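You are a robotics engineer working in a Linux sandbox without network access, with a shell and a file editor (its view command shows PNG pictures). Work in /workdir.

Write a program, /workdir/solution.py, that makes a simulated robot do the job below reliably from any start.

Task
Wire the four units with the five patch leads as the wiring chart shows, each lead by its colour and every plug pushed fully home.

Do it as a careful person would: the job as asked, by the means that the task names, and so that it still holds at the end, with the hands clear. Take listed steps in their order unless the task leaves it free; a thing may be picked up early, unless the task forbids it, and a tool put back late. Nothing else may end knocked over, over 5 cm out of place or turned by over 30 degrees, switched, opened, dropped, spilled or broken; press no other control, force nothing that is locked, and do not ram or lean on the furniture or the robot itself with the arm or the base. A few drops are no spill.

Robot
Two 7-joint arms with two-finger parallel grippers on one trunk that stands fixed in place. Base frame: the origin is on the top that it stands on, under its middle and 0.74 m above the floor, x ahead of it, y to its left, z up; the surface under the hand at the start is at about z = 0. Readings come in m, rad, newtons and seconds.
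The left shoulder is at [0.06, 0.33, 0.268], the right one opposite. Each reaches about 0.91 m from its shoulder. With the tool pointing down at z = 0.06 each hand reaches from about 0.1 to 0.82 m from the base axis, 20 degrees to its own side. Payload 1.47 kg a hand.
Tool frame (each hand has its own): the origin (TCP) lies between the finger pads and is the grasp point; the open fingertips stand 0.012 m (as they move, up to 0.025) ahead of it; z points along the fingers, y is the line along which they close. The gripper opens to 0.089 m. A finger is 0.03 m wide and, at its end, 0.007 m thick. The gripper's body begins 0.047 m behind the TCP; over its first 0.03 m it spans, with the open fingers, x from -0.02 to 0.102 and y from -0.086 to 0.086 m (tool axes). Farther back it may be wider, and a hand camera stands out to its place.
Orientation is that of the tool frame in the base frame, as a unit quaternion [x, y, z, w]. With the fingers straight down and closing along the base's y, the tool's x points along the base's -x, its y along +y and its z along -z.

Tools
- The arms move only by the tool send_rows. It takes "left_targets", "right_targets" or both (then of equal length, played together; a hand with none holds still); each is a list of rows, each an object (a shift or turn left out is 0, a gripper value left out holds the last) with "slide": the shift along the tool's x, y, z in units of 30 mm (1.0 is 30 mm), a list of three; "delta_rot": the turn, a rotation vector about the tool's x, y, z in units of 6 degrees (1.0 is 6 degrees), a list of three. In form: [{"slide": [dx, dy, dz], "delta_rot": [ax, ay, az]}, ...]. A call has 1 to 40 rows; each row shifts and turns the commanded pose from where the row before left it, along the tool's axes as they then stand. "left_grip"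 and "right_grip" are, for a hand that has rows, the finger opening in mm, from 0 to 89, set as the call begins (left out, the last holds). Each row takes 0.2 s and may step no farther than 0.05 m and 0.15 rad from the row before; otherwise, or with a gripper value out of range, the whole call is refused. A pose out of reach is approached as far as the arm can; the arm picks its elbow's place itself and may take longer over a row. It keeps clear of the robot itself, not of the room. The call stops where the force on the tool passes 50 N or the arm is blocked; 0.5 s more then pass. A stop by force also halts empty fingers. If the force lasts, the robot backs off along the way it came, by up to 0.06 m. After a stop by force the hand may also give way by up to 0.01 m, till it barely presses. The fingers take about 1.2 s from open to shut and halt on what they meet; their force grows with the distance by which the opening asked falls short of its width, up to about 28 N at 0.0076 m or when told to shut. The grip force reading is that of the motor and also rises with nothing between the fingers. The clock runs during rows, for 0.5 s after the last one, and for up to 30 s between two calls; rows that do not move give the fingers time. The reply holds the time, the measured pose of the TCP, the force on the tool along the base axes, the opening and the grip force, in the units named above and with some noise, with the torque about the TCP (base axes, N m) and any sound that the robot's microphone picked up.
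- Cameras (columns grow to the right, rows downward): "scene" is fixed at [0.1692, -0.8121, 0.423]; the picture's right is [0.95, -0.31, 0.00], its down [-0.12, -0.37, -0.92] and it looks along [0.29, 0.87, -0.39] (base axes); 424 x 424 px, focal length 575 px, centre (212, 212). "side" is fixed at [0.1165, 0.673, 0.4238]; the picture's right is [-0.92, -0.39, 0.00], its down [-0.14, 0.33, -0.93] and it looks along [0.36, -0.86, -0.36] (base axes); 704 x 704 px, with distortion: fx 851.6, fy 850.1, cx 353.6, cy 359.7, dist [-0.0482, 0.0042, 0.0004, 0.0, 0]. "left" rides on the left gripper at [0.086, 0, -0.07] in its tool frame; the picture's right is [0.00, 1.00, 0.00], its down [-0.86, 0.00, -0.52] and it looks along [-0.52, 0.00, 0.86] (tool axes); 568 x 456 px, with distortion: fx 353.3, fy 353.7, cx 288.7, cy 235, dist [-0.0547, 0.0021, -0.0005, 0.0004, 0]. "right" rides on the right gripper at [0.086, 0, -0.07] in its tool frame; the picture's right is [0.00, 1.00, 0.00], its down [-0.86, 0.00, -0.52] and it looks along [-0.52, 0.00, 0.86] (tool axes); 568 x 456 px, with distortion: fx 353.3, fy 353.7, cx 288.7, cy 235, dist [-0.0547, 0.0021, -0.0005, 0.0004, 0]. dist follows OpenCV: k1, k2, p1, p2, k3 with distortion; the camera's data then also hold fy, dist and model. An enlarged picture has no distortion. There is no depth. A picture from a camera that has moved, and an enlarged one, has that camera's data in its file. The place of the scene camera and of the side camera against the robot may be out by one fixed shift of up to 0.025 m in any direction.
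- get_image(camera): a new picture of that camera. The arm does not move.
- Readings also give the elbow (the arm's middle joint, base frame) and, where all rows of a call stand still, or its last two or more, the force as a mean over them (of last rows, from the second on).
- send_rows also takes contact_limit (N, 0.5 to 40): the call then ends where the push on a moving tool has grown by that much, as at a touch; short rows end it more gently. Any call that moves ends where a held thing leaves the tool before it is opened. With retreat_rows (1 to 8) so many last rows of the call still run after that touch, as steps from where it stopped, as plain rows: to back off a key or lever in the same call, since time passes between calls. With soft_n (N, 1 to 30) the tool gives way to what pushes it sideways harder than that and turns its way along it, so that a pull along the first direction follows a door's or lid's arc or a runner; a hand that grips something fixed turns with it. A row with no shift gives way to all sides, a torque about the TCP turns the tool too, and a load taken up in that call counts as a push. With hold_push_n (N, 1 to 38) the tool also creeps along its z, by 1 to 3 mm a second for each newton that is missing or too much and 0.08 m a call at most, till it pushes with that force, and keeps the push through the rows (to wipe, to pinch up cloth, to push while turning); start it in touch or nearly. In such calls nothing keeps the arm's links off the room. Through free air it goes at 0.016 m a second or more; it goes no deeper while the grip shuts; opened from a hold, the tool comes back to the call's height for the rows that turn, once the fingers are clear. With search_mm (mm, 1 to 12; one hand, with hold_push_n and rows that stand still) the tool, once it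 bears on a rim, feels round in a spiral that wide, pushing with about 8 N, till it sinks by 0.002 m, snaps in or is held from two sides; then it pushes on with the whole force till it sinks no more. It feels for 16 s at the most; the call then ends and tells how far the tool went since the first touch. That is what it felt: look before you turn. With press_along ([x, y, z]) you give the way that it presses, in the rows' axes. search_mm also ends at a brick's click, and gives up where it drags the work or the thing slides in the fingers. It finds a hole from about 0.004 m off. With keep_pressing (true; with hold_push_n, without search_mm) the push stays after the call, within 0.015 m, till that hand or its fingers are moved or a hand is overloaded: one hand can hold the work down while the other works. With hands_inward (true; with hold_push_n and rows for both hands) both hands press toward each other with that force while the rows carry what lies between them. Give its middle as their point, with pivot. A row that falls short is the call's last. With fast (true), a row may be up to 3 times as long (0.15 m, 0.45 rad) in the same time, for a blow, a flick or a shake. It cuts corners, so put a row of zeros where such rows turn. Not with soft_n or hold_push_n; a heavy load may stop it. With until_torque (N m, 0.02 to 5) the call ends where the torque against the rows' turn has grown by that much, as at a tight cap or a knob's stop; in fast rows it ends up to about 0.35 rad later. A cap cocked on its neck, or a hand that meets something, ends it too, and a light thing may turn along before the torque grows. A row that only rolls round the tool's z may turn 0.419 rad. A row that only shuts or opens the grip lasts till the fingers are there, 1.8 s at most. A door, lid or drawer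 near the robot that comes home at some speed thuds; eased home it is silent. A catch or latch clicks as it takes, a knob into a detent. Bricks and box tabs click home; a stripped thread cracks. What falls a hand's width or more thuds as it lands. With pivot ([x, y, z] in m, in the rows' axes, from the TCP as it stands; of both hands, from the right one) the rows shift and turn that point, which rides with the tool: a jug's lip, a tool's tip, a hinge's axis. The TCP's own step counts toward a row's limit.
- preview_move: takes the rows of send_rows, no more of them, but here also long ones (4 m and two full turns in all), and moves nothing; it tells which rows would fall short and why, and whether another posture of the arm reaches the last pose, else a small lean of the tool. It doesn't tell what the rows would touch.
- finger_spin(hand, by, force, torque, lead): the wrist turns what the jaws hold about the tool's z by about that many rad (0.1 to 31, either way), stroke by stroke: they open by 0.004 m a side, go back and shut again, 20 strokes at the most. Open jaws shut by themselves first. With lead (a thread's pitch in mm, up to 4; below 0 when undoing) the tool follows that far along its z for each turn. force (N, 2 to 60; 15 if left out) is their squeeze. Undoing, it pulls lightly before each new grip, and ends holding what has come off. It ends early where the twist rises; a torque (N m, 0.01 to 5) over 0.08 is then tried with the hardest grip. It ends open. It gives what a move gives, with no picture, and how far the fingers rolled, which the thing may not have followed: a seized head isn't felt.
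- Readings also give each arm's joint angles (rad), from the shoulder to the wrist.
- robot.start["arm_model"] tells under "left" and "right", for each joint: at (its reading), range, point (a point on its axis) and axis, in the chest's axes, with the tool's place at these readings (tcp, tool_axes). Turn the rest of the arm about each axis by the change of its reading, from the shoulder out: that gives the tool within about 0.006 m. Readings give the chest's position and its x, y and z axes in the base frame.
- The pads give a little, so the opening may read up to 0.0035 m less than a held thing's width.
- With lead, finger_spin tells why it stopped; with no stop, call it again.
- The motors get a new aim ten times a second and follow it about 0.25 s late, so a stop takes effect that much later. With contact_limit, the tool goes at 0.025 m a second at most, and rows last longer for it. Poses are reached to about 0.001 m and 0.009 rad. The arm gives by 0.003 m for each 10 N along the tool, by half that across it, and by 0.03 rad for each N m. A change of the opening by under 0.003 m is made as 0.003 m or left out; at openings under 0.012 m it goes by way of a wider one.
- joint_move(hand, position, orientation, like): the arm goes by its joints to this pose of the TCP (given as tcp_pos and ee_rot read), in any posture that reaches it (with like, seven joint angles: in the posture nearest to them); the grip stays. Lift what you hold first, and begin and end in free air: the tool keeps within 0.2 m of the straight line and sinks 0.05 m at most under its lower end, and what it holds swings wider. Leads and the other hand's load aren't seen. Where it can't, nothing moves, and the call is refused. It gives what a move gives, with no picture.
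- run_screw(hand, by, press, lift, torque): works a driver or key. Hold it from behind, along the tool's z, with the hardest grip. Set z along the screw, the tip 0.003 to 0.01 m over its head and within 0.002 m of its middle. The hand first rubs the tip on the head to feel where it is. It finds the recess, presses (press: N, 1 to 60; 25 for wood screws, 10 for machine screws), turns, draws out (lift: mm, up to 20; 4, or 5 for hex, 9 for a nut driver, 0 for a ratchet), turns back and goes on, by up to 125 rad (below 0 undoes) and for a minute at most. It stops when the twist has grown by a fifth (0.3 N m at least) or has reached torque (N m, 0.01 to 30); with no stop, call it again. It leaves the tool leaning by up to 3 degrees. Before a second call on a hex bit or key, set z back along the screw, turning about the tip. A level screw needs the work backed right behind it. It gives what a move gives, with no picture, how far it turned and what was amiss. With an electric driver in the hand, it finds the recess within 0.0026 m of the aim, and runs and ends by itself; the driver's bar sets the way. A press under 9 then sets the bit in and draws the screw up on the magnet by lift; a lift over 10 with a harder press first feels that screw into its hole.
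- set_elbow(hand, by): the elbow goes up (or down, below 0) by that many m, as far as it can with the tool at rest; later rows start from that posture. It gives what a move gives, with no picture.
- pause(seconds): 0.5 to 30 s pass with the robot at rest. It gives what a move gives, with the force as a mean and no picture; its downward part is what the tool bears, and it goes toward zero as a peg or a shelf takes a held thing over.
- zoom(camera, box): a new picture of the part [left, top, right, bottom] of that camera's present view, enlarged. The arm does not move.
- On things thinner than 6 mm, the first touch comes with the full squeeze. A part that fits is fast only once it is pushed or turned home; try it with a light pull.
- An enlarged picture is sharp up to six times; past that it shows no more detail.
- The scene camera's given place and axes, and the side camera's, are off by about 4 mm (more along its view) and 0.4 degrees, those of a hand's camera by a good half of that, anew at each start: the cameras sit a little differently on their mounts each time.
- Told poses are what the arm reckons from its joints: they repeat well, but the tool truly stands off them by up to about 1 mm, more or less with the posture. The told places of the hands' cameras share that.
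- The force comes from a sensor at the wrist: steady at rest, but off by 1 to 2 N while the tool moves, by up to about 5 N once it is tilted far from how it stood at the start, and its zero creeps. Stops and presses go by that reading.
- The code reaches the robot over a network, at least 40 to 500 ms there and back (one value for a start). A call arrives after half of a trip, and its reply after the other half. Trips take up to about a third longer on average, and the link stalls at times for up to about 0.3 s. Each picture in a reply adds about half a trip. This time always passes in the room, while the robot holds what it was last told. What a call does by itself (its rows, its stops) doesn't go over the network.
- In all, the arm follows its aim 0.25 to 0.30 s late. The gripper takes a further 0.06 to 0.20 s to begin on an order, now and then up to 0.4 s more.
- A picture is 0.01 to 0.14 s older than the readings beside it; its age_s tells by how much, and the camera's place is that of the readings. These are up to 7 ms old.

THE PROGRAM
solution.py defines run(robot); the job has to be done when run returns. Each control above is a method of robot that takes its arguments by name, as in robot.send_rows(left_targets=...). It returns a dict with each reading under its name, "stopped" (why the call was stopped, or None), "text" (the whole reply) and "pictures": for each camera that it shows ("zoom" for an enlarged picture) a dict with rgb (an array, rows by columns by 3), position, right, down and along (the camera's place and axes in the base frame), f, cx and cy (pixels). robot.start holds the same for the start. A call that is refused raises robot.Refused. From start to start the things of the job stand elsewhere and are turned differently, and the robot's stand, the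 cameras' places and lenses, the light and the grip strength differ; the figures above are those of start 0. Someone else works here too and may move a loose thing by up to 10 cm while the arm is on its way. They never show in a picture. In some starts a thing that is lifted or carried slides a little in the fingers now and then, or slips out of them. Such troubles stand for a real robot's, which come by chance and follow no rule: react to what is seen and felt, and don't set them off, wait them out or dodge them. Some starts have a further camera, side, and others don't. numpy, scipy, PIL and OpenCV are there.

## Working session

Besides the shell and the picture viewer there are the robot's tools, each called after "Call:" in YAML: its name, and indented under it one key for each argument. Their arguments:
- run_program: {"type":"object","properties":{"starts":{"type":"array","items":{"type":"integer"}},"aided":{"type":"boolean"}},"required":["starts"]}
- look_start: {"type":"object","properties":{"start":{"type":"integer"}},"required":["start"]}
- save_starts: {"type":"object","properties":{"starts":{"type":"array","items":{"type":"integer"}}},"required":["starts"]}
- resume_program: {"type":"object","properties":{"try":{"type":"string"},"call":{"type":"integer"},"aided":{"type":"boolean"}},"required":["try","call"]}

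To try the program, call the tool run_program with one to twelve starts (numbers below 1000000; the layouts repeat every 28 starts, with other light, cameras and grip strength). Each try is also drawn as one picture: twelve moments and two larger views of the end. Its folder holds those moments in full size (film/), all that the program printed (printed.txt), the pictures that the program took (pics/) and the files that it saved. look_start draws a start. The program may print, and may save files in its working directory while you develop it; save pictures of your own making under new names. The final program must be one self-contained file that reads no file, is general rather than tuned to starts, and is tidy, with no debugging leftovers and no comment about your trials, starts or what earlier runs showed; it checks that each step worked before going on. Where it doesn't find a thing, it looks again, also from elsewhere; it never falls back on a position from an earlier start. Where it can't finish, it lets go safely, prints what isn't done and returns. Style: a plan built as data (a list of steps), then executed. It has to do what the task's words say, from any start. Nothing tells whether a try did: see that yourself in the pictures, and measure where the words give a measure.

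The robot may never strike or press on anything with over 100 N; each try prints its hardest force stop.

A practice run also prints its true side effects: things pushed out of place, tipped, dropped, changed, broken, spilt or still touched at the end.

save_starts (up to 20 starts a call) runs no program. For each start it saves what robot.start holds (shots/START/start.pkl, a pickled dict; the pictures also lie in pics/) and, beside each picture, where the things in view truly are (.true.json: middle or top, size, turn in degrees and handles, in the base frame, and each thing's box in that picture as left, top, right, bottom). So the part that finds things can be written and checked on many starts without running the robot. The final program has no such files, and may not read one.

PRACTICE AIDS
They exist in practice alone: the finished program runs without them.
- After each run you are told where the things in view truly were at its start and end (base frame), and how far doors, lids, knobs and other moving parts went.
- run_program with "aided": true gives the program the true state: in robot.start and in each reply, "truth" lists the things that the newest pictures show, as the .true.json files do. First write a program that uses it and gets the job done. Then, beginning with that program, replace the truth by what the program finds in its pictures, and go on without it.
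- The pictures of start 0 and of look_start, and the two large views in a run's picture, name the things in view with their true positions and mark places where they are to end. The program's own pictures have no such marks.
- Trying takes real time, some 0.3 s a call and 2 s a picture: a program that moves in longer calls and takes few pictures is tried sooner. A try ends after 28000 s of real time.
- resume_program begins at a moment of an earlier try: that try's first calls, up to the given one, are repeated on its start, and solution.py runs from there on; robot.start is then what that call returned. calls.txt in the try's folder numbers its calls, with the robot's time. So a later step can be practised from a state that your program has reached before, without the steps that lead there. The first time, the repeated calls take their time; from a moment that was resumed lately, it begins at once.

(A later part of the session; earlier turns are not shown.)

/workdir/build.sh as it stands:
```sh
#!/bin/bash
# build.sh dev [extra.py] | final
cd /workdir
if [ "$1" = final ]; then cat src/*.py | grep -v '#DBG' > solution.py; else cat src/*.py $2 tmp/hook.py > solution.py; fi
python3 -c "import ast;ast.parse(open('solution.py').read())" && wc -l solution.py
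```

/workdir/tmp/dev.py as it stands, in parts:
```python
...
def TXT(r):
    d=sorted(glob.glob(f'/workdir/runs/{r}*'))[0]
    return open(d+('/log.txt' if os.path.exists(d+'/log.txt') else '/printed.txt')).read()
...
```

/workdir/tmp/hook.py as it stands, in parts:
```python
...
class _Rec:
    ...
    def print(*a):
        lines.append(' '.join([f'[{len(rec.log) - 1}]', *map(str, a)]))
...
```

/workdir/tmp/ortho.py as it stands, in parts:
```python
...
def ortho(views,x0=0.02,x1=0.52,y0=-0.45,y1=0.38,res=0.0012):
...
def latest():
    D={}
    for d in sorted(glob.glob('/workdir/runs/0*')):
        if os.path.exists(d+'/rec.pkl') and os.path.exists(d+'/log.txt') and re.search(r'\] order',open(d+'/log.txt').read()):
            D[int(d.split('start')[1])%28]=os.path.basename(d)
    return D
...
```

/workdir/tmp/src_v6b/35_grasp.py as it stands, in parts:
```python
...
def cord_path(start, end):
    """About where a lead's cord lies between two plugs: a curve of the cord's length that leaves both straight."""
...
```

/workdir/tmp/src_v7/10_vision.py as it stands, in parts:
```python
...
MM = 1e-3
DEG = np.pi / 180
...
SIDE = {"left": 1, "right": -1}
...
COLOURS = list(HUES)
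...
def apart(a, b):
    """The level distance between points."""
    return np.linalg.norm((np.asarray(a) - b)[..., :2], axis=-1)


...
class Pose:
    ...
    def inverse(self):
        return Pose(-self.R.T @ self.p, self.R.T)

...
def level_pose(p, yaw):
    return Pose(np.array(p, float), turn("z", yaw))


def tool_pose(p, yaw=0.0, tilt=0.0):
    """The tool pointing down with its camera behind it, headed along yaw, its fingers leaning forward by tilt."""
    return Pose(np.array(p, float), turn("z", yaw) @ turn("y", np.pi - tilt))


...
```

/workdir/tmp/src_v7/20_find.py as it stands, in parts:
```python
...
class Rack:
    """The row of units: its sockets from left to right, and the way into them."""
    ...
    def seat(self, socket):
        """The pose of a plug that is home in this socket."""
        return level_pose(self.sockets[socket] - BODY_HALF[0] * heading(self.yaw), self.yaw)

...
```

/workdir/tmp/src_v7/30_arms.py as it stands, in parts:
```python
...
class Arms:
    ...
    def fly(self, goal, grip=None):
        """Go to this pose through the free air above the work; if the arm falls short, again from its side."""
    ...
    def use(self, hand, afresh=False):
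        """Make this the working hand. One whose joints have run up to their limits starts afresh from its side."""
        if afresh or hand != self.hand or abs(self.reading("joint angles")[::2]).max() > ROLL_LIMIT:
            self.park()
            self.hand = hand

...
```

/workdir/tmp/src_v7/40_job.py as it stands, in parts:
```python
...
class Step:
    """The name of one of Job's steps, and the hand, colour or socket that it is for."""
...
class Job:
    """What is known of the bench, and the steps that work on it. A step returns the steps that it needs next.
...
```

```bash
cd /workdir && diff tmp/src_v6/10_vision.py src/10_vision.py; diff tmp/src_v6/20_find.py src/20_find.py; diff tmp/src_v6/30_arms.py src/30_arms.py; diff tmp/src_v6/35_grasp.py src/35_grasp.py; cat tmp/mkresume.py tmp/hook.py tmp/ed.py tmp/lg.sh tmp/sum.sh
```

```text
31c31
< # A lead. A plug's frame lies in the middle of its body, with x along the pin.
---
> # A lead. A plug's frame lies in the middle of its body, with x along the pin. Laid as a U, its legs are LEG long.
39a40
> LEG = 0.19
23a24,27
>     def beside(self, points):
>         """How far these points lie to the left or right of the row of sockets."""
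>         return abs(points[..., 1] - np.clip(points[..., 1], *self.sockets[[-1, 0], 1]))
> 
107c111,112
< AROUND = grid(np.arange(-120, 61, 2), np.arange(-50, 51, 2), [0]) * MM
---
> AROUND_PLUG = grid(np.arange(-120, 61, 2), np.arange(-50, 51, 2), [0]) * MM
> AROUND_CORD = grid(np.arange(-90, 91, 2), np.arange(-90, 91, 2), [0]) * MM
226c231
<     beside = abs(places[:, 1] - np.clip(places[:, 1], *rack.sockets[[-1, 0], 1])) > UNIT_MARGIN + 4 * MM
---
>     beside = rack.beside(places) > UNIT_MARGIN + 4 * MM
243c248
< def cords_near(views, place, plugs):
---
> def cords_near(views, place, plugs, around):
246c251
<     points = place.at_height(0).apply(AROUND)[:, None] + HEIGHTS[:, None] * UP
---
>     points = place.at_height(0).apply(around)[:, None] + HEIGHTS[:, None] * UP
259c264
<         cords.append(AROUND[spots] + (np.maximum(heights, CORD_RADIUS) - place.p[2])[:, None] * UP)
---
>         cords.append(around[spots] + (np.maximum(heights, CORD_RADIUS) - place.p[2])[:, None] * UP)
275,290c280,290
< def enclosed(views, place, colour):
<     """Whether the cord of this colour passes both to the left and to the right of that place."""
<     line = grid([0], np.arange(0, 0.2, MM), [0])
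<     return all(any((view.label_at(place + side * line) == COLOURS.index(colour)).sum() > 2 for view in views)
<                for side in (-1, 1))
< 
< 
< def rearmost_bend(view, colour, near):
<     """The point of this cord that lies farthest back on the table; or None."""
<     _, index, boxes, _ = cv2.connectedComponentsWithStats(view.mask(colour))
<     long = np.flatnonzero(boxes[1:, 2:4].max(1) > 40) + 1
<     if not long.size:
<         return None
<     points = view.back_project(np.argwhere(np.isin(index, long))[:, ::-1], CORD_RADIUS)
<     points = points[apart(points, near) < 0.8 * CORD_LENGTH]
<     return np.median(points[points[:, 0] < points[:, 0].min() + 2 * MM], axis=0) if len(points) else None
---
> def cord_points(views, colour):
>     """The places on the table where the views show a long thin line of this colour."""
>     points = [np.empty((0, 3))]
>     for view in views:
>         mask = view.mask(colour)
>         thick = cv2.morphologyEx(mask, cv2.MORPH_OPEN, disc(round(4 * MM * view.f[0] / view.p[2]) + 1))
>         _, index, boxes, _ = cv2.connectedComponentsWithStats(mask & ~cv2.dilate(thick, disc(3)))
>         pixels = np.argwhere(np.isin(index, np.flatnonzero(boxes[1:, 2:4].max(1) > 30) + 1))[::10, ::-1]
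>         if len(pixels):
>             points.append(view.back_project(pixels, CORD_RADIUS))
>     return np.vstack(points)
18c18,19
<     at_trunk = apart(place, 0.1 * heading(yaw)) < 0.06
---
>     camera = place - 0.1 * heading(yaw)
>     at_trunk = apart(camera, 0) < 0.06 or min(apart(camera, shoulder) for shoulder in SHOULDER.values()) < 0.09
25c25
<     Far enough back they take the cord, which may lie aside. barred: another cord crosses behind them.
---
>     by_cord: they take the cord, which may lie aside. barred: another cord crosses behind them.
31a32
>     by_cord: bool = False
49,52d49
<     @property
<     def by_cord(self):
<         return self.setback > FINGER_HALF - BOOT_END
< 
56c53
<             return 2 * MM < width < 2 * CORD_RADIUS + MM
---
>             return 2.5 * MM < width < 2 * CORD_RADIUS + MM
91c88
<             grasps.append(Grasp(setback, opening, LOW_TIP + BODY_HALF[2] - plug.p[2], aside=aside(-setback)))
---
>             grasps.append(Grasp(setback, opening, LOW_TIP + BODY_HALF[2] - plug.p[2], by_cord=True, aside=aside(-setback)))
96a94,104
> def stretches(points):
>     """Level frames along a cord, from points of it: where it is about straight, with x along it either way."""
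>     frames = []
>     for point in points[::3]:
>         near = points[apart(points, point) < FINGER_HALF]
>         spread, axes = np.linalg.eigh(np.cov(near[:, :2].T)) if len(near) > 12 else (np.ones(2), None)
>         if spread[0] < (2.5 * MM) ** 2 and apart(near.mean(0), point) < 2.5 * MM:
>             frames += [level_pose(near.mean(0), np.arctan2(y, x)) for x, y in (axes[:, 1], -axes[:, 1])]
>     return frames
> 
> 
132,149d139
< 
< 
< def cord_path(start, end):
<     """About where a lead's cord lies between two plugs: a curve of the cord's length that leaves both straight."""
<     t = np.linspace(0, 1, 40)[:, None]
<     a, b = (plug.apply([BOOT_END, 0, 0]) for plug in (start, end))
<     for pull in np.arange(0.02, 0.26, 0.01):
<         path = ((1 - t) ** 3 * a + 3 * t * (1 - t) ** 2 * (a - pull * start.R[:, 0])
<                 + 3 * t ** 2 * (1 - t) * (b - pull * end.R[:, 0]) + t ** 3 * b)
<         if np.linalg.norm(np.diff(path, axis=0), axis=1).sum() > CORD_LENGTH:
<             break
<     return np.vstack([start.p, path, end.p])
< 
< 
< def within(loop, places):
<     """How far these places lie inside a closed path, seen from above; below 0, they lie outside."""
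<     outline = (loop[:, :2] / MM).astype(np.float32)
<     return np.array([cv2.pointPolygonTest(outline, (x / MM, y / MM), True) for x, y, _ in places]) * MM
"""mkresume.py RUN CALL 'plan expr' -> tmp/extra.py"""
exec(open('/workdir/tmp/dev.py').read())
r,call,plan=sys.argv[1],int(sys.argv[2]),sys.argv[3]
L,rack=OPEN(r); seated=set()
for m in re.finditer(r'^\[(\d+)\]   socket (\d) .*',TXT(r),re.M):
    if int(m[1])<=call: seated.add(int(m[2]))
hand=[h for i in range(call+1) for h in SIDE if h+'_targets' in L[i][1]][-1]
open('/workdir/tmp/extra.py','w').write(f'''
_init = Job.__init__
def _new(self, robot):
    _init(self, robot)
    self.rack = Rack(np.array({rack.sockets.tolist()}), 0.0)
    self.wiring = ("orange", "orange", "green", "yellow", "green", "blue", "red", "yellow", "blue", "red")
    self.arms.mounts = {{h: CAMERA_MOUNT + np.array(o) for h, o in { {h:o.tolist() for h,o in OFF.items()} }.items()}}
    self.arms.hand = "{hand}"
    self.seated = {{s: (self.nearest_hand(self.rack.sockets[s]), -0.0155) for s in {sorted(seated)}}}
Job.__init__ = _new
def make_plan(): return {plan}
''')
print(seated,hand)


# ---- development hook
import pickle as _pickle, traceback as _tb, time as _time
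np.set_printoptions(precision=3, suppress=True, linewidth=200, legacy='1.25')
_LIMIT = globals().get('_LIMIT', 1500)
class _Out(BaseException): pass
class _Rec:
    def __init__(s, robot):
        s._r = robot; s.Refused = robot.Refused; s.start = robot.start; s.log = [('start', {}, s._slim(robot.start))]
        s._t0 = robot.start['time_s']
    def _slim(s, rep):
        rep = dict(rep)
        if rep.get('pictures'): rep['pictures'] = {k: dict(v, rgb=cv2.imencode('.png', v['rgb'])[1]) for k, v in rep['pictures'].items()}
        return rep
    def __getattr__(s, name):
        def f(**a):
            try: rep = getattr(s._r, name)(**a)
            except s.Refused as e:
                s.log.append((name, a, str(e))); raise
            s.log.append((name, a, s._slim(rep)))
            if rep.get('time_s', 0) - s._t0 > _LIMIT or len(s.log) > 900: raise _Out()
            return rep
        return f
_run = run
_print = print
def run(robot):
    global print
    rec = _Rec(robot); t = _time.time(); lines = []
    def print(*a):
        lines.append(' '.join([f'[{len(rec.log) - 1}]', *map(str, a)]))
    try: _run(rec)
    except _Out: print('OUT OF TIME')
    except Exception: print(_tb.format_exc())
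    finally:
        _pickle.dump(rec.log, open('rec.pkl', 'wb')); print('real', round(_time.time() - t), 'cpu', round(_time.process_time()), 'pictures', sum(n in ('get_image', 'zoom') for n, _, _ in rec.log))
        open('log.txt', 'w').write('\n'.join(lines) + '\n'); _print(lines[-2][-300:]); _print(lines[-1])
def sub(f,a,b,n=1):
    s=open(f).read(); assert s.count(a)>=1,(f,a); assert n!=1 or s.count(a)==1,(f,a,s.count(a)); open(f,'w').write(s.replace(a,b))
V='src/10_vision.py'; F='src/20_find.py'; A='src/30_arms.py'; G='src/35_grasp.py'; J='src/40_job.py'; M='src/90_main.py'
#!/bin/bash
# lg.sh RUN : condensed log
grep -v -E "pushed 21.*snap|leant|entered| aim | socket | check |mounts|rack|calibrate|find_units|read_chart|covered \[\] $|touch" runs/$1/log.txt | awk '/ loose /{l=$0; next} {if(l!="" && $0 ~ /pinch|covered|:|== lay|== plug/ && p !~ /==/){print l}; l=""; print; p=$0}' | cut -c1-${2:-170}
#!/bin/bash
# sum.sh run-prefix: only the unusual lines, run together
for d in runs/$1*; do echo "## $d"; grep -E '^\[[0-9]+\] (order|[a-z_]+: |draw |== press|== unplug|== check|== set_aside|lay down|Not done|OUT|Traceback|  searched|  give way)|Error' $d/log.txt | sed -E "s/ +/ /g; s/plug_in: //; s/the //g; s/\. /,/g; s/, ?7\.\]/]/; s/(searched [0-9.]+).*/\1/; s/draw ([a-z]+) .*/draw \1/; s/== set_aside \('([a-z])[a-z]*', '([a-z])[a-z]*'\).*/ASIDE \1<\2/; s/lay down at/lay/" | cut -c1-${2:-90} | awk '{k=$0; sub(/^\[[0-9]+\] /,"",k); if(s[k]++<2) printf "%s; ", $0}'; echo; done
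```

```bash
cd /workdir && diff tmp/src_v6/40_job.py src/40_job.py | grep '^>' | cut -c3- | grep -v DBG | head -330
```

```text
HANG_HEIGHT = 0.33
STAND_OFF = 9 * MM

# Laying a lead that hangs by its middle: the hand's way, as the distance from where the bend is to lie and the
# height; and the patch of table on which the plugs then come down. A single plug needs a smaller berth.
LAYING = ((0.23, HANG_HEIGHT), (0.22, 0.26), (0.17, 0.21), (0.1, 0.16), (0.04, 0.1), (0, 0.05))
LANDING = grid(np.arange(-50, 51, 5), np.arange(-70, 71, 5), [0]) * MM
BERTH = grid(np.arange(-30, 31, 4), np.arange(-34, 35, 4), [0]) * MM
           (0.20, (0.16,), (0.32, 0.14, -0.10, -0.30)))
def wire(colour):
    return Step("plug_in", colour, allowed=20)
    def filled(self, colour):
        return [socket for socket in self.sockets(colour) if socket in self.seated]

    def missing(self, colour):
        return len(self.loose[colour]) < len(self.empty(colour))
    def survey(self, colours):
        """Look over the whole bench, and again from elsewhere if plugs of these colours are missing."""
        middle, views = self.rack.sockets.mean(0), []
        for height, backs, asides in SURVEYS:
            if not any(map(self.missing, colours)):
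    def look_over(self, colour):
        """Look at a whole lead from two sides, and search the bench if a plug is not there."""
        ends = self.loose[colour] + [self.rack.seat(socket) for socket in self.filled(colour)]
        if ends:
            middle = np.mean([plug.apply([-LEG / 2, 0, 0]) for plug in ends], axis=0)
            self.arms.use(self.nearest_hand(middle))
            self.note_plugs([self.look_down(middle + [0, aside, 0], 0.22, 0.089) for aside in (0.04, -0.04)])
        if self.missing(colour):
            self.survey([colour])

    def over(self, upper, lower):
        return any(lies_over(view, upper, lower) for view in self.views)

        Returns the plug and its socket."""
        places, views = [], []
        while self.loose[colour] and len(places) < 4:
        raise Trouble(f"the {colour} plug is no longer where it was seen")
    def loop_covers(self, colour, points):
        """Whether this lead, once it is plugged in, will come down on any of these points."""
        left, right = self.rack.sockets[self.sockets(colour), 1]
        aside = (points[:, 1] - (left + right) / 2) / ((left - right) / 2 + 0.012)
        back = self.rack.depth(points) / (LEG + 0.03 - 0.2 * (left - right))
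        return (aside ** 4 + back ** 4 < 1).any()
        """The order in which the fewest leads lie under another when their turn comes, and least so the late ones."""
        points = {colour: np.vstack([cord_points(self.views, colour), *(plug.p for plug in known)])
                  for colour, known in self.loose.items()}
        now = {pair: self.over(*pair) for pair in pairs}
        then = {(upper, lower): self.loop_covers(upper, points[lower]) for upper, lower in pairs}
            covers = [sum(then[other, colour] for other in order[:k]) + sum(now[other, colour] for other in order[k + 1:])
                      for k, colour in enumerate(order)]
            return sum((4 + k) * (2 + count) for k, count in enumerate(covers) if count)
    def surroundings(self, colour, place, around):
        """Points round a level place, in its frame: of this lead's cord, of other cords,
        of the loose plugs that lie elsewhere, and of what cannot give way."""
        cords, labels = cords_near(self.views, place, plugs, around)
        solids = ([each.apply(PLUG_MARKS) for _, each in plugs if apart(each.p, place.p) > 8 * MM],
        loose, fixed = (place.inverse().apply(np.vstack([np.empty((0, 3)), *points])) for points in solids)
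        own = labels == COLOURS.index(colour)
        return cords[own], cords[~own], loose, fixed[apart(fixed, 0) < 0.15]

    def best_grasp(self, colour, plug, failed, limit):
        """The grasp with the least hazard, shunning manners that have failed; None if that is over the limit.
        A plug that has to be laid down again should not be taken back over a cord that crosses its own."""
        own, others, loose, fixed = self.surroundings(colour, plug.level(), AROUND_PLUG)
            if not grasp.whole:
    def best_pinch(self, colour, shunned):
        """Look closely at the middle of a loose lead. Returns the hand, the stretch of cord and the grasp to lift it."""
        points = [point for point in cord_points(self.views, colour)
                  if self.rack.depth(point) < 0 and self.best_hand(level_pose(point, 0))]
        if not points:
            raise Trouble(f"the {colour} cord is not seen")
        ends = [plug.p for plug in self.loose[colour]] or [max(points, key=self.rack.depth)]

        def off_middle(point):
            return abs(apart(ends, point).min() - LEG) + 0.1 * sum(apart(each, point) < 0.025 for each in shunned)

        place = level_pose(min(points, key=off_middle) * [1, 1, 0], 0)
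        self.arms.use(self.nearest_hand(place.p))
        self.note_plugs(self.look_closely(place.p))
        things = [place.apply(each) for each in self.surroundings(colour, place, AROUND_CORD)]
        costs = {}
        for stretch, opening in itertools.product(stretches(things[0]), (NARROW, SLIT)):
            if hand := self.best_hand(stretch):
                grasp = Grasp(0, opening, BODY_HALF[2] - stretch.p[2], by_cord=True)
                awkward = 0.3 * strain(hand, stretch.p, stretch.yaw) + 0.05 * abs(wrap(stretch.yaw - SIDE[hand]))
                costs[hand, stretch, grasp] = (hazard(grasp, *map(stretch.inverse().apply, things))
                                               + 6 * off_middle(stretch.p) + 20 * stretch.p[2] + awkward)
        best = min(costs, key=costs.get, default=None)
        if best is None or costs[best] > 3:
            shunned.append(place.p)
            raise Trouble(f"there is no free stretch of the {colour} cord")
        shunned.append(best[1].p)
        return best

    def clutter(self, colour, view, spots, patch):
        """What speaks against putting plugs of this colour on a patch round each of these spots:
        other things that the view shows there, and having put them there before."""
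        taken = [label for label in range(PLAIN) if label != COLOURS.index(colour)]
        again = sum(apart(spots, place) < 0.025 for place in self.laid[colour])
        return share([view], spots[:, None] + patch, taken, unseen=0.1) + 0.1 * again

    def best_landing(self, colour, view):
        """Where to lay the lead that hangs from the hand: the tool's pose at its bend, and the place and heading
        of its plugs. They should come to lie on the bare table near their sockets, and point toward them."""
        middle = self.rack.sockets[self.sockets(colour)].mean(0)
        spots = self.rack.bench()[::2]
        spots = spots[self.rack.depth(spots) < -0.1]
        costs = {}
        for yaw in np.arange(-90, 91, 15) * DEG:
            drawbacks = 10 * self.clutter(colour, view, spots, LANDING @ turn("z", yaw).T) + apart(spots, middle)
            for (spot, cost), across in itertools.product(zip(spots, drawbacks), (yaw + 90 * DEG, yaw - 90 * DEG)):
                bend = spot - LEG * heading(yaw)
                reached = max(strain(self.arms.hand, place, across) for place in (spot, bend)) < 0.95
                if reached and bend[0] > 0.12 and self.rack.beside(bend) < 0.05:
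                    costs[tool_pose(bend, across), level_pose(spot, yaw)] = cost + 0.25 * abs(yaw)
        best = min(costs, key=costs.get)
        return best

    def best_spot(self, colour, view, near, held):
        """Where to lay the held plug: on the bare table near this place, and off the lead's other leg."""
        spots = [spot for spot in self.rack.bench() if strain(self.arms.hand, spot + [held.p[0], 0, 0]) <= 1]
        spots = np.array(sorted(spots, key=partial(apart, near))[:50])
        cost = 3 * self.clutter(colour, view, spots, BERTH) + 4 * apart(spots, near)
        for other, known in self.loose.items():
            for plug in known:
                cost += apart(spots, plug.p) < 0.045
                if other == colour:
                    leg = plug.apply(grid(np.arange(-0.14, 0, 0.01), [0], [0]))
                    cost += 0.3 * (apart(spots[:, None], leg).min(1) < 0.025) + (apart(spots, plug.p) > CORD_LENGTH)
        return level_pose(spots[cost.argmin()], 0)

    def ways_to_free(self, step):
        """What to do about a lead that lies under another, or whose plug cannot be taken: lay it afresh,
        with both plugs out."""
        unplugging = [Step("unplug", socket, allowed=2) for socket in self.filled(step.subject)]
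        return [*unplugging, Step("lay_afresh", step.subject), step]
    def pinch(self, colour, stretch, grasp):
        """Set the fingertips on the table on either side of a cord, and close them on it."""
        arms, goal = self.arms, tool_pose(stretch.p, stretch.yaw)
        arms.fly(goal.at_height(HOVER_HEIGHT), grip=grasp.opening)
        if not arms.move(goal.at_height(SHUT_TIP + 5 * MM), stride=5 * MM, contact_limit=4):
            arms.move(goal.at_height(SHUT_TIP - 4 * MM), stride=MM, contact_limit=2)
        if arms.pose.p[2] > SHUT_TIP + 1.5 * MM:
            raise Trouble(f"the fingers meet something at the {colour} cord")
        width = self.gripped = arms.grip(0)
        if not grasp.holds(width):
            arms.grip(OPENING)
            raise Trouble(f"the fingers shut to {width / MM:.1f} mm at the {colour} cord")

        under others; but not toward a cord that crosses there."""
        here = self.arms.pose
                up.shifted(-max(0, self.rack.depth(up.p) + 0.04) * heading(self.rack.yaw)))
        spot = self.best_spot(colour, self.look(), near, held)
    def push_home(self, colour, home, zero, must_snap=False):
                if push > 21:
                    self.ease(zero)
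        if arms.heard["snap"] == snaps and (must_snap or (home.p - arms.pose.p) @ inward > 2.5 * MM):
        self.push_home(colour, home, zero, must_snap=True)
        if arms.reading("finger_force") > 10 and arms.width > 0.6 * MM:
        """Find the leads, and plan a step for each."""
        self.survey(COLOURS)
        return [wire(colour) for colour in self.lead_order()]
        """Get one more plug of a lead home, or at least to a better place; the step stays till both are home.
        A lead that lies under another is freed first, or the two would end hooked round each other."""
        self.look_over(colour)
        covered = self.missing(colour) or any(self.over(other, colour) for other in COLOURS if other != colour)
        if (covered and step.freeings < 2) or not self.loose[colour] or step.troubles >= 3:
        plug, socket = self.scout(colour, step.shunned)
        hand = self.best_hand(plug, self.rack.seat(socket)) or self.best_hand(plug)
        grasp = None
        if hand and self.rack.depth(plug.p) < 0.02:
            arms.use(hand)
            pose = self.hover(colour, plug)
            grasp = self.best_grasp(colour, pose, step.failed, 1.5 + 0.5 * step.freeings)
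            step.shunned.append(plug.p)
            return self.ways_to_free(step)
        self.carry(*self.lift(grasp))
        step.failed.clear()
        self.carry(ready.at_height(CARRY_HEIGHT), ready)
        return [step]
    def lay_afresh(self, step):
        """Lift a loose lead by the middle of its cord till it hangs free, and lay it on top of the others."""
        if self.filled(colour):
            return
        self.look_over(colour)
        hand, stretch, grasp = self.best_pinch(colour, step.shunned)
        self.pinch(colour, stretch, grasp)
        self.loose[colour].clear()
        x, y, _ = self.rack.sockets[self.sockets(colour)].mean(0)
        self.carry(arms.pose.at_height(HANG_HEIGHT))
        self.carry(tool_pose([x - 0.2, np.clip(y, -0.12, 0.12), HANG_HEIGHT], tilt=-15 * DEG))
        bend, plugs = self.best_landing(colour, self.look())
        self.carry(*(bend.shifted(ahead * heading(plugs.yaw)).at_height(z) for ahead, z in LAYING))
        arms.move(bend.at_height(SHUT_TIP + 7 * MM), stride=5 * MM, contact_limit=3)
        arms.grip(OPENING)
        self.let_go()
        self.laid[colour].append(plugs.p)
        self.note_plugs([self.look_down(plugs.apply([-LEG / 2, 0, 0]), 0.22, 0.089)])
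                steps.append(Step("press_home", (socket, plug)) if plug else wire(self.wiring[socket]))
                steps += [Step("unplug", socket, allowed=2), wire(self.wiring[socket])]
```

```bash
cd /workdir && cat > tmp/extra.py <<'EOF'
def reachmap(self, step):
    arms = self.arms
    for hand in ("right", "left"):
        arms.use(hand); arms.use(hand, afresh=True)
        arms.fly(tool_pose([0.3, 0.15 * SIDE[hand], 0.3]))
        first = True
        for yaw, tilt, z in ((0, 0, 0.48), (0, -15, 0.48), (50, 0, 0.48), (-50, 0, 0.48)):
            print(hand, yaw, tilt, z)
            for x in (0.42, 0.34, 0.26, 0.18, 0.12):
                out = []
                for y in (0.35, 0.25, 0.15, 0.05, -0.05, -0.15, -0.25, -0.35):
                    if y * SIDE[hand] < -0.2: continue
                    poses = [tool_pose([x, y, 0.11], yaw * DEG), tool_pose([x, y, 0.3], yaw * DEG), tool_pose([x, y, z], yaw * DEG, tilt * DEG)]
                    steps = [b.inverse() @ a for b, a in zip([arms.pose] + poses, poses)]
                    rows = [{"slide": (s.p / (30 * MM)).tolist(), "delta_rot": (Rotation.from_matrix(s.R).as_rotvec() / (6 * DEG)).tolist()} for s in steps]
                    r = arms.robot.preview_move(**{hand + "_targets": rows})
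                    print('P', hand, yaw, tilt, x, y, {k: v for k, v in r.items() if k != 'pictures'} if first else r['text'].replace('\n', ' '))
                    first = False
Job.reachmap = reachmap
def make_plan(): return [Step("reachmap")]
EOF
./build.sh dev tmp/extra.py
```

```text
1709 solution.py
```

Call:
run_program:
  starts: [0]

```text
start 0: the program ran to its end; ended at 72 s after 248 calls; force stops 0; side effects: none; picture: runs/027_start0/film.png
truly, at the start (base frame, m): orange patch lead middle [0.298, 0.093, 0.003]; orange patch plug middle [0.419, 0.118, 0.007], turned -104.0 degrees; orange patch plug middle [0.403, 0.054, 0.007], turned -104.0 degrees; green patch lead middle [0.254, -0.092, 0.003]; green patch plug middle [0.368, -0.124, 0.007], turned -122.0 degrees; green patch plug middle [0.333, -0.18, 0.007], turned -122.0 degrees; yellow patch lead middle [0.238, 0.158, 0.003]; yellow patch plug middle [0.349, 0.201, 0.007], turned -85.0 degrees; yellow patch plug middle [0.355, 0.135, 0.007], turned -85.0 degrees; blue patch lead middle [0.27, -0.319, 0.003]; blue patch plug middle [0.374, -0.262, 0.007], turned -77.0 degrees; blue patch plug middle [0.389, -0.326, 0.007], turned -77.0 degrees; red patch lead middle [0.318, -0.121, 0.009]; red patch plug middle [0.409, -0.046, 0.007], turned -67.0 degrees; red patch plug middle [0.434, -0.107, 0.007], turned -67.0 degrees; wiring chart middle [0.647, -0.05, 0.148], turned -90.0 degrees
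truly, at the end (base frame, m): orange patch lead middle [0.298, 0.093, 0.003]; orange patch plug middle [0.419, 0.118, 0.007], turned -104.0 degrees; orange patch plug middle [0.403, 0.054, 0.007], turned -104.0 degrees; green patch lead middle [0.254, -0.092, 0.003]; green patch plug middle [0.368, -0.124, 0.007], turned -122.0 degrees; green patch plug middle [0.333, -0.18, 0.007], turned -122.0 degrees; yellow patch lead middle [0.238, 0.158, 0.003]; yellow patch plug middle [0.349, 0.201, 0.007], turned -85.0 degrees; yellow patch plug middle [0.355, 0.135, 0.007], turned -85.0 degrees; blue patch lead middle [0.27, -0.319, 0.003]; blue patch plug middle [0.374, -0.262, 0.007], turned -77.0 degrees; blue patch plug middle [0.389, -0.326, 0.007], turned -77.0 degrees; red patch lead middle [0.318, -0.121, 0.009]; red patch plug middle [0.409, -0.046, 0.007], turned -67.0 degrees; red patch plug middle [0.434, -0.107, 0.007], turned -67.0 degrees; brass thumb nut middle [0.297, 0.379, 0.009], turned -90.0 degrees
[248] Not done: no lead is plugged in.
[248] real 89 cpu 1 pictures 0
```

```bash
cd /workdir && head -8 runs/027_start0/log.txt | cut -c1-600; grep ' P ' runs/027_start0/log.txt | cut -d' ' -f8- | sed -E 's/[0-9.-]+/#/g' | cut -c1-260 | sort | uniq -c | sort -rn | head
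```

```text
[0] == reachmap  1 0.0
[3] right 0 0 0.48
[4] P right 0 0 0.42 0.15 {'stopped': None, 'text': 'right hand would fall short: row 1, 2, 3 (row 1: the arm would meet the other arm; short by 0.183 m and 0.0 rad; no clear posture reaches the last pose from here)', 'right hand would fall short': 'row 1, 2, 3 (row 1: the arm would meet the other arm; short by 0.183 m and 0.0 rad; no clear posture reaches the last pose from here)'}
[5] P right 0 0 0.42 0.05 right hand would fall short: row 1, 2, 3 (row 1: the arm would meet the other arm; short by 0.061 m and 0.0 rad; another posture of the arm reaches the last pose)
[6] P right 0 0 0.42 -0.05 every row is in reach
[7] P right 0 0 0.42 -0.15 every row is in reach
[8] P right 0 0 0.42 -0.25 every row is in reach
[9] P right 0 0 0.42 -0.35 every row is in reach
    170 every row is in reach
     15 right hand would fall short: row #, #, # (row #: the arm would meet the robot's body; short by # m and # rad; another posture of the arm reaches the last pose)
     15 left hand would fall short: row #, #, # (row #: the arm would meet the robot's body; short by # m and # rad; another posture of the arm reaches the last pose)
     14 right hand would fall short: row #, #, # (row #: the arm would meet the other arm; short by # m and # rad; no clear posture reaches the last pose from here)
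      9 left hand would fall short: row # (row #: the arm is stretched; short by # m and # rad; no clear posture reaches the last pose from here; it does with the tool turned by [#, #, #] rad about the base axes)
      4 right hand would fall short: row #, #, # (row #: the arm would meet the other arm; short by # m and # rad; no clear posture reaches the last pose from here; it does with the tool turned by [#, #, #] rad about the base axes)
      3 right hand would fall short: row #, # (row #: the arm would meet the robot's body; short by # m and # rad; another posture of the arm reaches the last pose)
      3 right hand would fall short: row # (row #: the arm would meet the other arm; short by # m and # rad; no clear posture reaches the last pose from here; it does with the tool turned by [#, #, #] rad about the base axes)
      3 left hand would fall short: row #, # (row #: the arm would meet the robot's body; short by # m and # rad; another posture of the arm reaches the last pose)
      1 {'stopped': None, 'text': 'right hand would fall short: row #, #, # (row #: the arm would meet the other arm; short by # m and # rad; no clear posture reaches the last pose from here)', 'right hand would fall short': 'row #, #, # (row #: the arm would meet the
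```

```bash
cd /workdir && python3 - <<'EOF'
import re,collections
T=collections.defaultdict(dict)
for l in open('runs/027_start0/log.txt'):
    m=re.match(r'\[\d+\] P (\w+) (\S+) (\S+) (\S+) (\S+) (.*)',l)
    if not m: continue
    t=m[6]; r=re.search(r'row ([\d, ]+) \(row \d: ([^;]*); short by ([\d.]+)',t)
    T[m[1],m[2],m[3]][float(m[4]),float(m[5])]='ok' if not r else r[1].replace(', ','')+{'arm':'A','ody':'B','hed':'S'}.get(r[2][-3:],'?')+r[3][1:4]
for k,v in T.items():
    ys=sorted({y for x,y in v},reverse=True); print(k,ys)
    for x in sorted({x for x,y in v},reverse=True): print('  ',x,' '.join(f'{v[x,y]:8s}' for y in ys))
EOF
```

```text
('right', '0', '0') [0.15, 0.05, -0.05, -0.15, -0.25, -0.35]
   0.42 123A.18  123A.06  ok       ok       ok       ok      
   0.34 123A.14  123A.04  ok       ok       ok       ok      
   0.26 123A.08  ok       ok       ok       ok       12B.01  
   0.18 ok       ok       ok       ok       123B.02  123B.09 
   0.12 ok       ok       ok       ok       123B.04  123B.15 
('right', '0', '-15') [0.15, 0.05, -0.05, -0.15, -0.25, -0.35]
   0.42 123A.18  123A.06  ok       ok       ok       ok      
   0.34 123A.14  123A.04  ok       ok       ok       ok      
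   0.26 123A.08  3A.02    ok       ok       ok       12B.01  
   0.18 3A.04    ok       ok       ok       123B.02  123B.09 
   0.12 ok       ok       ok       ok       123B.04  123B.15 
('right', '50', '0') [0.15, 0.05, -0.05, -0.15, -0.25, -0.35]
   0.42 123A.18  123A.05  ok       ok       ok       ok      
   0.34 123A.14  123A.04  ok       ok       ok       ok      
   0.26 123A.08  ok       ok       ok       ok       ok      
   0.18 ok       ok       ok       ok       123B.03  123B.14 
   0.12 ok       ok       ok       ok       123B.10  123B.17 
('right', '-50', '0') [0.15, 0.05, -0.05, -0.15, -0.25, -0.35]
   0.42 123A.18  123A.06  ok       ok       ok       ok      
   0.34 123A.14  123A.04  ok       ok       ok       ok      
   0.26 123A.08  3A.04    ok       ok       ok       ok      
   0.18 ok       ok       ok       ok       12B.01   123B.04 
   0.12 ok       ok       ok       ok       123B.06  123B.14 
('left', '0', '0') [0.35, 0.25, 0.15, 0.05, -0.05, -0.15]
   0.42 ok       ok       ok       ok       ok       3S.07   
   0.34 ok       ok       ok       ok       ok       3S.02   
   0.26 12B.01   ok       ok       ok       ok       ok      
   0.18 123B.09  123B.02  ok       ok       ok       ok      
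   0.12 123B.15  123B.04  ok       ok       ok       ok      
('left', '0', '-15') [0.35, 0.25, 0.15, 0.05, -0.05, -0.15]
   0.42 ok       ok       ok       ok       3S.03    3S.10   
   0.34 ok       ok       ok       ok       ok       3S.05   
   0.26 12B.01   ok       ok       ok       ok       3S.01   
   0.18 123B.09  123B.02  ok       ok       ok       ok      
   0.12 123B.15  123B.04  ok       ok       ok       ok      
('left', '50', '0') [0.35, 0.25, 0.15, 0.05, -0.05, -0.15]
   0.42 ok       ok       ok       ok       ok       3S.07   
   0.34 ok       ok       ok       ok       ok       3S.02   
   0.26 ok       ok       ok       ok       ok       ok      
   0.18 123B.04  12B.01   ok       ok       ok       ok      
   0.12 123B.14  123B.06  ok       ok       ok       ok      
('left', '-50', '0') [0.35, 0.25, 0.15, 0.05, -0.05, -0.15]
   0.42 ok       ok       ok       ok       ok       3S.07   
   0.34 ok       ok       ok       ok       ok       3S.02   
   0.26 ok       ok       ok       ok       ok       ok      
   0.18 123B.15  123B.03  ok       ok       ok       ok      
   0.12 123B.17  123B.10  ok       ok       ok       ok      
```

```bash
cd /workdir && cat tmp/dev.py | head -70; cat tmp/t51.py; ls shots | head -40 | tr '\n' ' '
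```

```text
import sys,glob,pickle,os,time
src=''.join(open(f).read() for f in sorted(glob.glob('/workdir/src/[1-8]*.py')))
exec(compile(src,'/workdir/tmp/all.py','exec')); open('/workdir/tmp/all.py','w').write(src)
np.set_printoptions(precision=2,suppress=True,linewidth=170)
def LOG(r): return pickle.load(open((sorted(glob.glob(f'/workdir/runs/{r}*'))[0])+'/log.pkl','rb'))
def toolpose(e,h=None):
    h=h or e['cam']; st=e['state']; return Pose(np.array(st[h+'_tcp_pos']),Rotation.from_quat(st[h+'_ee_rot']).as_matrix())
OFF={'left':np.array([-0.24,-0.84,-2.04])*MM,'right':np.array([-0.16,-0.48,-1.89])*MM}
def V(e,white=None): return View(e['pic'],toolpose(e).p,CAMERA_MOUNT+OFF[e['cam']],white)
def draw(view,poses,sc=1,col=(255,255,255),pts=(),hid=False):
    im=np.clip(view.rgb*170,0,255).astype(np.uint8)
    if hid: im[view.labels==HIDDEN]=im[view.labels==HIDDEN]//2+np.array([60,0,60],np.uint8)
    im=cv2.resize(im,None,fx=sc,fy=sc,interpolation=cv2.INTER_CUBIC)
    for pose in poses:
        for sh in (BODY,BOOT):
            hull=cv2.convexHull(view.project(pose.apply(sh)).astype(np.float32))[:,0]
            cv2.polylines(im,[(((hull+0.5)*sc-0.5)*16).round().astype(np.int32)],True,col,1,cv2.LINE_AA,4)
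        cv2.circle(im,tuple(int(k) for k in ((view.project(pose.apply(PIN_TIP))+0.5)*sc-0.5).round()),2,(255,0,255),-1)
    for p in pts: cv2.circle(im,tuple(int(k) for k in ((view.project(p)+0.5)*sc-0.5).round()),2,(0,255,255),-1)
    return im
def sheet(ims,cols,out='/workdir/tmp/a.png'):
    H=max(i.shape[0] for i in ims); W=max(i.shape[1] for i in ims)
    M=np.zeros(((len(ims)+cols-1)//cols*H,cols*W,3),np.uint8)
    for k,i in enumerate(ims): M[k//cols*H:k//cols*H+i.shape[0],k%cols*W:k%cols*W+i.shape[1]]=i
    cv2.imwrite(out,M[...,::-1])
def REC(r):
    L=pickle.load(open((sorted(glob.glob(f'/workdir/runs/{r}*'))[0])+'/rec.pkl','rb'))
    for n,a,rep in L:
        if isinstance(rep,dict) and rep.get('pictures'):
            for k,v in rep['pictures'].items(): v['rgb']=cv2.imdecode(v['rgb'],1)
    return L
def brief(L,a,b):
    for i in range(a,min(b+1,len(L))):
        n,ar,rep=L[i]
        opts={k:(len(v) if 'targets' in k else v) for k,v in ar.items()}
        if isinstance(rep,str): print(i,n,opts,'REFUSED',rep); continue
        h=[x for x in SIDE if x+'_targets' in ar or ar.get('hand')==x]
        if h:
            h=h[0]; P=Pose(np.array(rep[h+'_tcp_pos']),Rotation.from_quat(rep[h+'_ee_rot']).as_matrix())
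            print(i,round(rep['time_s'],1),opts,(P.p*1000).round(1),'yaw',round(P.yaw/DEG,1),'tilt',round(P.tilt/DEG,1),'F',rep[h+'_ft_force'],'w',round(rep[h+'_width']*1000,1),rep.get('heard') or '',(rep['stopped'] or '')[:70])
        else: print(i,n,ar)
def pics(L,idx,cols=3,size=None):
    ims=[]
    for i in idx:
        im=list(L[i][2]['pictures'].values())[0]['rgb'].copy()
        if size: im=cv2.resize(im,None,fx=size/im.shape[1],fy=size/im.shape[1],interpolation=cv2.INTER_AREA)
        im=np.ascontiguousarray(im[::-1,::-1])
        cv2.putText(im,str(i),(5,20),0,0.7,(255,0,255),2); ims.append(im)
    sheet(ims,cols)
def RV(L,i,white=None,mount=None):
    n,a,rep=L[i]; h=a['camera']; pic=list(rep['pictures'].values())[0]
    j=i
    while not (isinstance(L[j][2],dict) and h+'_tcp_pos' in L[j][2]): j-=1
    v=View(pic,L[j][2][h+'_tcp_pos'],CAMERA_MOUNT+OFF[h] if mount is None else mount,white)
    if n=='get_image': v.hide_fingers(L[j][2][h+'_width'])
    return v
def PIC(r,i):
    fs=sorted(glob.glob(f'/workdir/runs/{r}/pics/*.png'))
    return fs
import re
def TXT(r):
    d=sorted(glob.glob(f'/workdir/runs/{r}*'))[0]
    return open(d+('/log.txt' if os.path.exists(d+'/log.txt') else '/printed.txt')).read()
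def OPEN(r):
    """rec, rack; sets the mounts of that run"""
    txt=TXT(r)
    for h in SIDE: OFF[h]=np.array(re.search(h+r"': array\(\[(.*?)\]",txt)[1].split(','),float)*MM
    m=re.search(r'rack \[(.*?)\] \[(.*?)\]',txt); xs=np.array(m[1].split(),float)*MM; ys=np.array(m[2].split(),float)*MM
    return REC(r),Rack(np.c_[np.interp(-ys,-ys[[0,-1]],xs),ys,np.full(10,0.036)],0.0)
def VS(L,rack,idx):
import sys; sys.argv=['x']; __name__='m'
exec(open('/workdir/tmp/ortho.py').read())
D=latest()
for k in sorted(D):
    r=D[k]; T=TXT(r)
    views,o=survey_views(r); views=views[1:7]
    m=re.search(r'rack \[(.*?)\] \[(.*?)\]',T); xs=np.array(m[1].split(),float)*MM; ys=np.array(m[2].split(),float)*MM
    rack=Rack(np.c_[np.interp(-ys,-ys[[0,-1]],xs),ys,np.full(10,0.036)],0.0)
    for v in views: v.hide(rack.solid())
    line=re.search(r'loose (.*)',T)[1]; P={}
    for c in COLOURS:
        m=re.search(r'\b'+c[0]+r'((\(.*?\))+)',line)
        P[c]=[level_pose(np.array(t.split()[:3],float)*MM,float(t.split()[3])*DEG) for t in re.findall(r'\((.*?)\)',m[1])] if m else []
    j=Job.__new__(Job); j.rack=rack; j.views=views; j.loose=P; j.seated={}; j.wiring=("orange", "orange", "green", "yellow", "green", "blue", "red", "yellow", "blue", "red")
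    print(k,end=' '); j.lead_order()
0 1 10 11 12 13 14 15 16 17 18 19 2 20 21 22 23 24 25 26 27 3 4 5 6 7 8 9 
```

```bash
cd /workdir && cat > tmp/t60.py <<'EOF'
import sys; sys.argv=['x']; __name__='m'
exec(open('/workdir/tmp/ortho.py').read())
s6=open('/workdir/tmp/src_v6/35_grasp.py').read(); exec(s6[s6.index('def cord_path'):])
D=latest()
W=("orange", "orange", "green", "yellow", "green", "blue", "red", "yellow", "blue", "red")
for k in sorted(D):
    r=D[k]; T=TXT(r)
    m=re.search(r'rack \[(.*?)\] \[(.*?)\]',T); xs=np.array(m[1].split(),float)*MM; ys=np.array(m[2].split(),float)*MM
    rack=Rack(np.c_[np.interp(-ys,-ys[[0,-1]],xs),ys,np.full(10,0.036)],0.0)
    line=re.search(r'loose (.*)',T)[1]; P={}
    for c in COLOURS:
        m=re.search(r'\b'+c[0]+r'((\(.*?\))+)',line)
        P[c]=[level_pose(np.array(t.split()[:3],float)*MM,float(t.split()[3])*DEG) for t in re.findall(r'\((.*?)\)',m[1])] if m else []
    path={}
    for c in COLOURS:
        p=cord_path(*[rack.seat(s) for s in range(10) if W[s]==c]); t=np.linspace(0,len(p)-1,300)
        path[c]=np.c_[[np.interp(t,np.arange(len(p)),p[:,i]) for i in range(3)]].T
    d={(c,i,o):apart(path[o],P[c][i].p).min() for c in COLOURS for i in range(len(P[c])) for o in COLOURS}
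    def clear(order):
        return [max([min([d[c,i,o] for o in order[:n]]+[.1]) for i in range(len(P[c]))] or [0]) for n,c in enumerate(order)]
    best=max(itertools.permutations(COLOURS),key=lambda o:sorted(clear(o)))
    print(k,''.join(c[0] for c in best),(np.array(clear(best))*1000).round(), 'n>=35:',sum(min(clear(o))>=.035 for o in itertools.permutations(COLOURS)))
EOF
python3 tmp/t60.py
```

```text
0 gryob [100.  65. 100.  55.  45.] n>=35: 10
1 brogy [100. 100. 100.  52. 100.] n>=35: 5
2 ogbry [100. 100. 100.  75. 100.] n>=35: 35
3 rogyb [100. 100.  44.  29.  55.] n>=35: 0
4 ryogb [100. 100.  64.  32.  45.] n>=35: 0
5 rgyob [100.  97. 100.  42.  82.] n>=35: 20
6 rogyb [100. 100.  89. 100.  39.] n>=35: 30
7 rogyb [100. 100.  46.  55.  60.] n>=35: 20
8 rogyb [100. 100.  62.  94.  67.] n>=35: 7
9 obrgy [100. 100.  45.  78.  49.] n>=35: 35
10 rgbyo [100.  45.  56.  80.  45.] n>=35: 2
11 ogbry [100. 100. 100.  36. 100.] n>=35: 6
12 brogy [100. 100. 100.  44.  50.] n>=35: 40
13 bryog [100.  66. 100.  83.  61.] n>=35: 80
14 rogyb [100. 100.  72. 100.  55.] n>=35: 9
15 brogy [100. 100. 100.  71.  83.] n>=35: 60
16 ogryb [100. 100.  56.  84.  75.] n>=35: 25
17 rogyb [100. 100.  46. 100.  88.] n>=35: 26
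18 ogbry [100. 100. 100.  65.  66.] n>=35: 60
19 yogrb [100.  80.  39.  71.  62.] n>=35: 14
20 yogrb [100.  69.  46.  73.  51.] n>=35: 11
21 rogby [100. 100.  96.  70.  86.] n>=35: 20
22 rgyob [100.  40. 100.  32.  38.] n>=35: 0
23 rogyb [100. 100.  72. 100.  74.] n>=35: 25
24 rogyb [100. 100.  52.  62.  68.] n>=35: 21
25 obrgy [100. 100.  92.  51. 100.] n>=35: 30
26 ogbry [100. 100. 100.  44.  62.] n>=35: 30
27 rogyb [100. 100.  76. 100.  75.] n>=35: 30
```

```bash
cd /workdir && sed -n 1,135p src/40_job.py | grep -v DBG | sed -n 1,140p >/dev/null; grep -n "    def \|^def \|^class " src/40_job.py | tr '\n' ';' | sed 's/ \+/ /g'; echo; cat tmp/e6.py | head -12; sed -n '/def survey/,/def over/p' src/40_job.py; sed -n '/def check/,$p' src/40_job.py
```

```text
23:class Step:;36:def wire(colour):;40:class Job:;44: def __init__(self, robot):;54: def sockets(self, colour):;57: def empty(self, colour):;60: def filled(self, colour):;63: def missing(self, colour):;66: def stands_proud(self, plug):;71: def best_hand(self, *poses):;77: def nearest_hand(self, place):;84: def look(self, with_seated=False):;93: def look_down(self, place, height=0.125, grip=OPENING, with_seated=False):;101: def look_closely(self, place):;106: def find_seated(self, socket):;119: def note_plugs(self, views):;133: def survey(self, colours):;145: def look_over(self, colour):;155: def over(self, upper, lower):;158: def scout(self, colour, shunned):;174: def loop_covers(self, colour, points):;181: def lead_order(self):;189: def cost(order):;198: def too_far(self, colour, plug, socket):;203: def choose(self, colour, shunned):;215: def surroundings(self, colour, place, around):;227: def best_grasp(self, colour, plug, failed, limit):;242: def best_pinch(self, colour, shunned):;250: def off_middle(point):;272: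 def clutter(self, colour, view, spots, patch):;279: def best_landing(self, colour, view):;297: def best_spot(self, colour, view, near, held):;311: def ways_to_free(self, step):;321: def hover(self, colour, plug):;335: def take(self, colour, plug, grasp):;356: def pinch(self, colour, stretch, grasp):;371: def take_seated(self, socket, plug):;380: def carry(self, *way):;388: def lift(self, grasp):;397: def lay_down(self, colour, held, near):;410: def resting_place(self, colour, plug, socket, grasp):;425: def before_socket(self, socket, held):;431: def withdraw(self, colour, socket, held):;438: def aim(self, colour, socket, held):;449: def ease(self, wanted):;457: def push_home(self, colour, home, zero, must_snap=False):;477: def insert(self, colour, socket, held):;500: def leave_seated(self, socket):;510: def give_way(self):;517: def let_go(self):;533: def calibrate(self, step):;536: def find_units(self, step):;551: def read_chart(self, step):;561: def find_leads(self, step):;566: def plug_in(self, step):;606: def lay_afresh(self, step):;627: def unplug(self, step):;635: def press_home(self, step):;645: def check(self, step):;662: def retire(self, step):;
exec(open('tmp/ed.py').read())
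import re
def cut(f,a,b,new=''):
    s=open(f).read(); assert s.count(a)==1,(f,a,s.count(a)); i=s.index(a); j=s.index(b,i) if b else len(s); open(f,'w').write(s[:i]+new+s[j:])

# ---- find / grasp: dead parts
cut(F,'def enclosed(','def cord_points(')
cut(F,'def rearmost_bend(','def measure_held(')
cut(G,'\n\ndef cord_path(',None)
sub(G,'return 2 * MM < width < 2 * CORD_RADIUS + MM','return 2.5 * MM < width < 2 * CORD_RADIUS + MM')
sub(F,'''    def solid(self, count=2):
        length = apart(self.sockets[0], self.sockets[-1])
    def survey(self, colours):
        """Look over the whole bench, and again from elsewhere if plugs of these colours are missing."""
        middle, views = self.rack.sockets.mean(0), []
        for height, backs, asides in SURVEYS:
            for aside, back in itertools.product(asides, backs):
                place = middle + [-back, aside, 0]
                self.arms.use(self.nearest_hand(place))
                views.append(self.look_down(place, height, 0.089))
            self.note_plugs(views)
            if not any(map(self.missing, colours)):
                return

    def look_over(self, colour):
        """Look at a whole lead from two sides, and search the bench if a plug is not there."""
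        ends = self.loose[colour] + [self.rack.seat(socket) for socket in self.filled(colour)]
        if ends:
            middle = np.mean([plug.apply([-LEG / 2, 0, 0]) for plug in ends], axis=0)
            self.arms.use(self.nearest_hand(middle))
            self.note_plugs([self.look_down(middle + [0, aside, 0], 0.22, 0.089) for aside in (0.04, -0.04)])
        if self.missing(colour):
            self.survey([colour])

    def over(self, upper, lower):
    def check(self, step):
        """See that each plug is still as deep as it went, and as the others; plan what is amiss, and another check."""
        sockets = range(len(self.wiring)) if step.subject is None else step.subject
        notes = [(socket, *self.seated.get(socket, (self.nearest_hand(self.rack.sockets[socket]), np.inf)))
                 for socket in sockets]
        steps = []
        for socket, hand, depth in sorted(notes, key=lambda note: note[1] != self.arms.hand):
            self.arms.use(hand)
            plug = self.find_seated(socket)
            print('  check', socket, hand, plug and round((self.rack.depth(plug.p) - depth) * 1000, 2))  #DBG
            if plug is None or self.rack.depth(plug.p) < depth - MM:
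                self.seated.pop(socket, None)
                steps.append(Step("press_home", (socket, plug)) if plug else wire(self.wiring[socket]))
            elif self.stands_proud(plug):
                steps += [Step("unplug", socket, allowed=2), wire(self.wiring[socket])]
        return steps + [step] if steps and step.tries < step.allowed else []

    def retire(self, step):
        self.let_go()
        self.arms.park()
```

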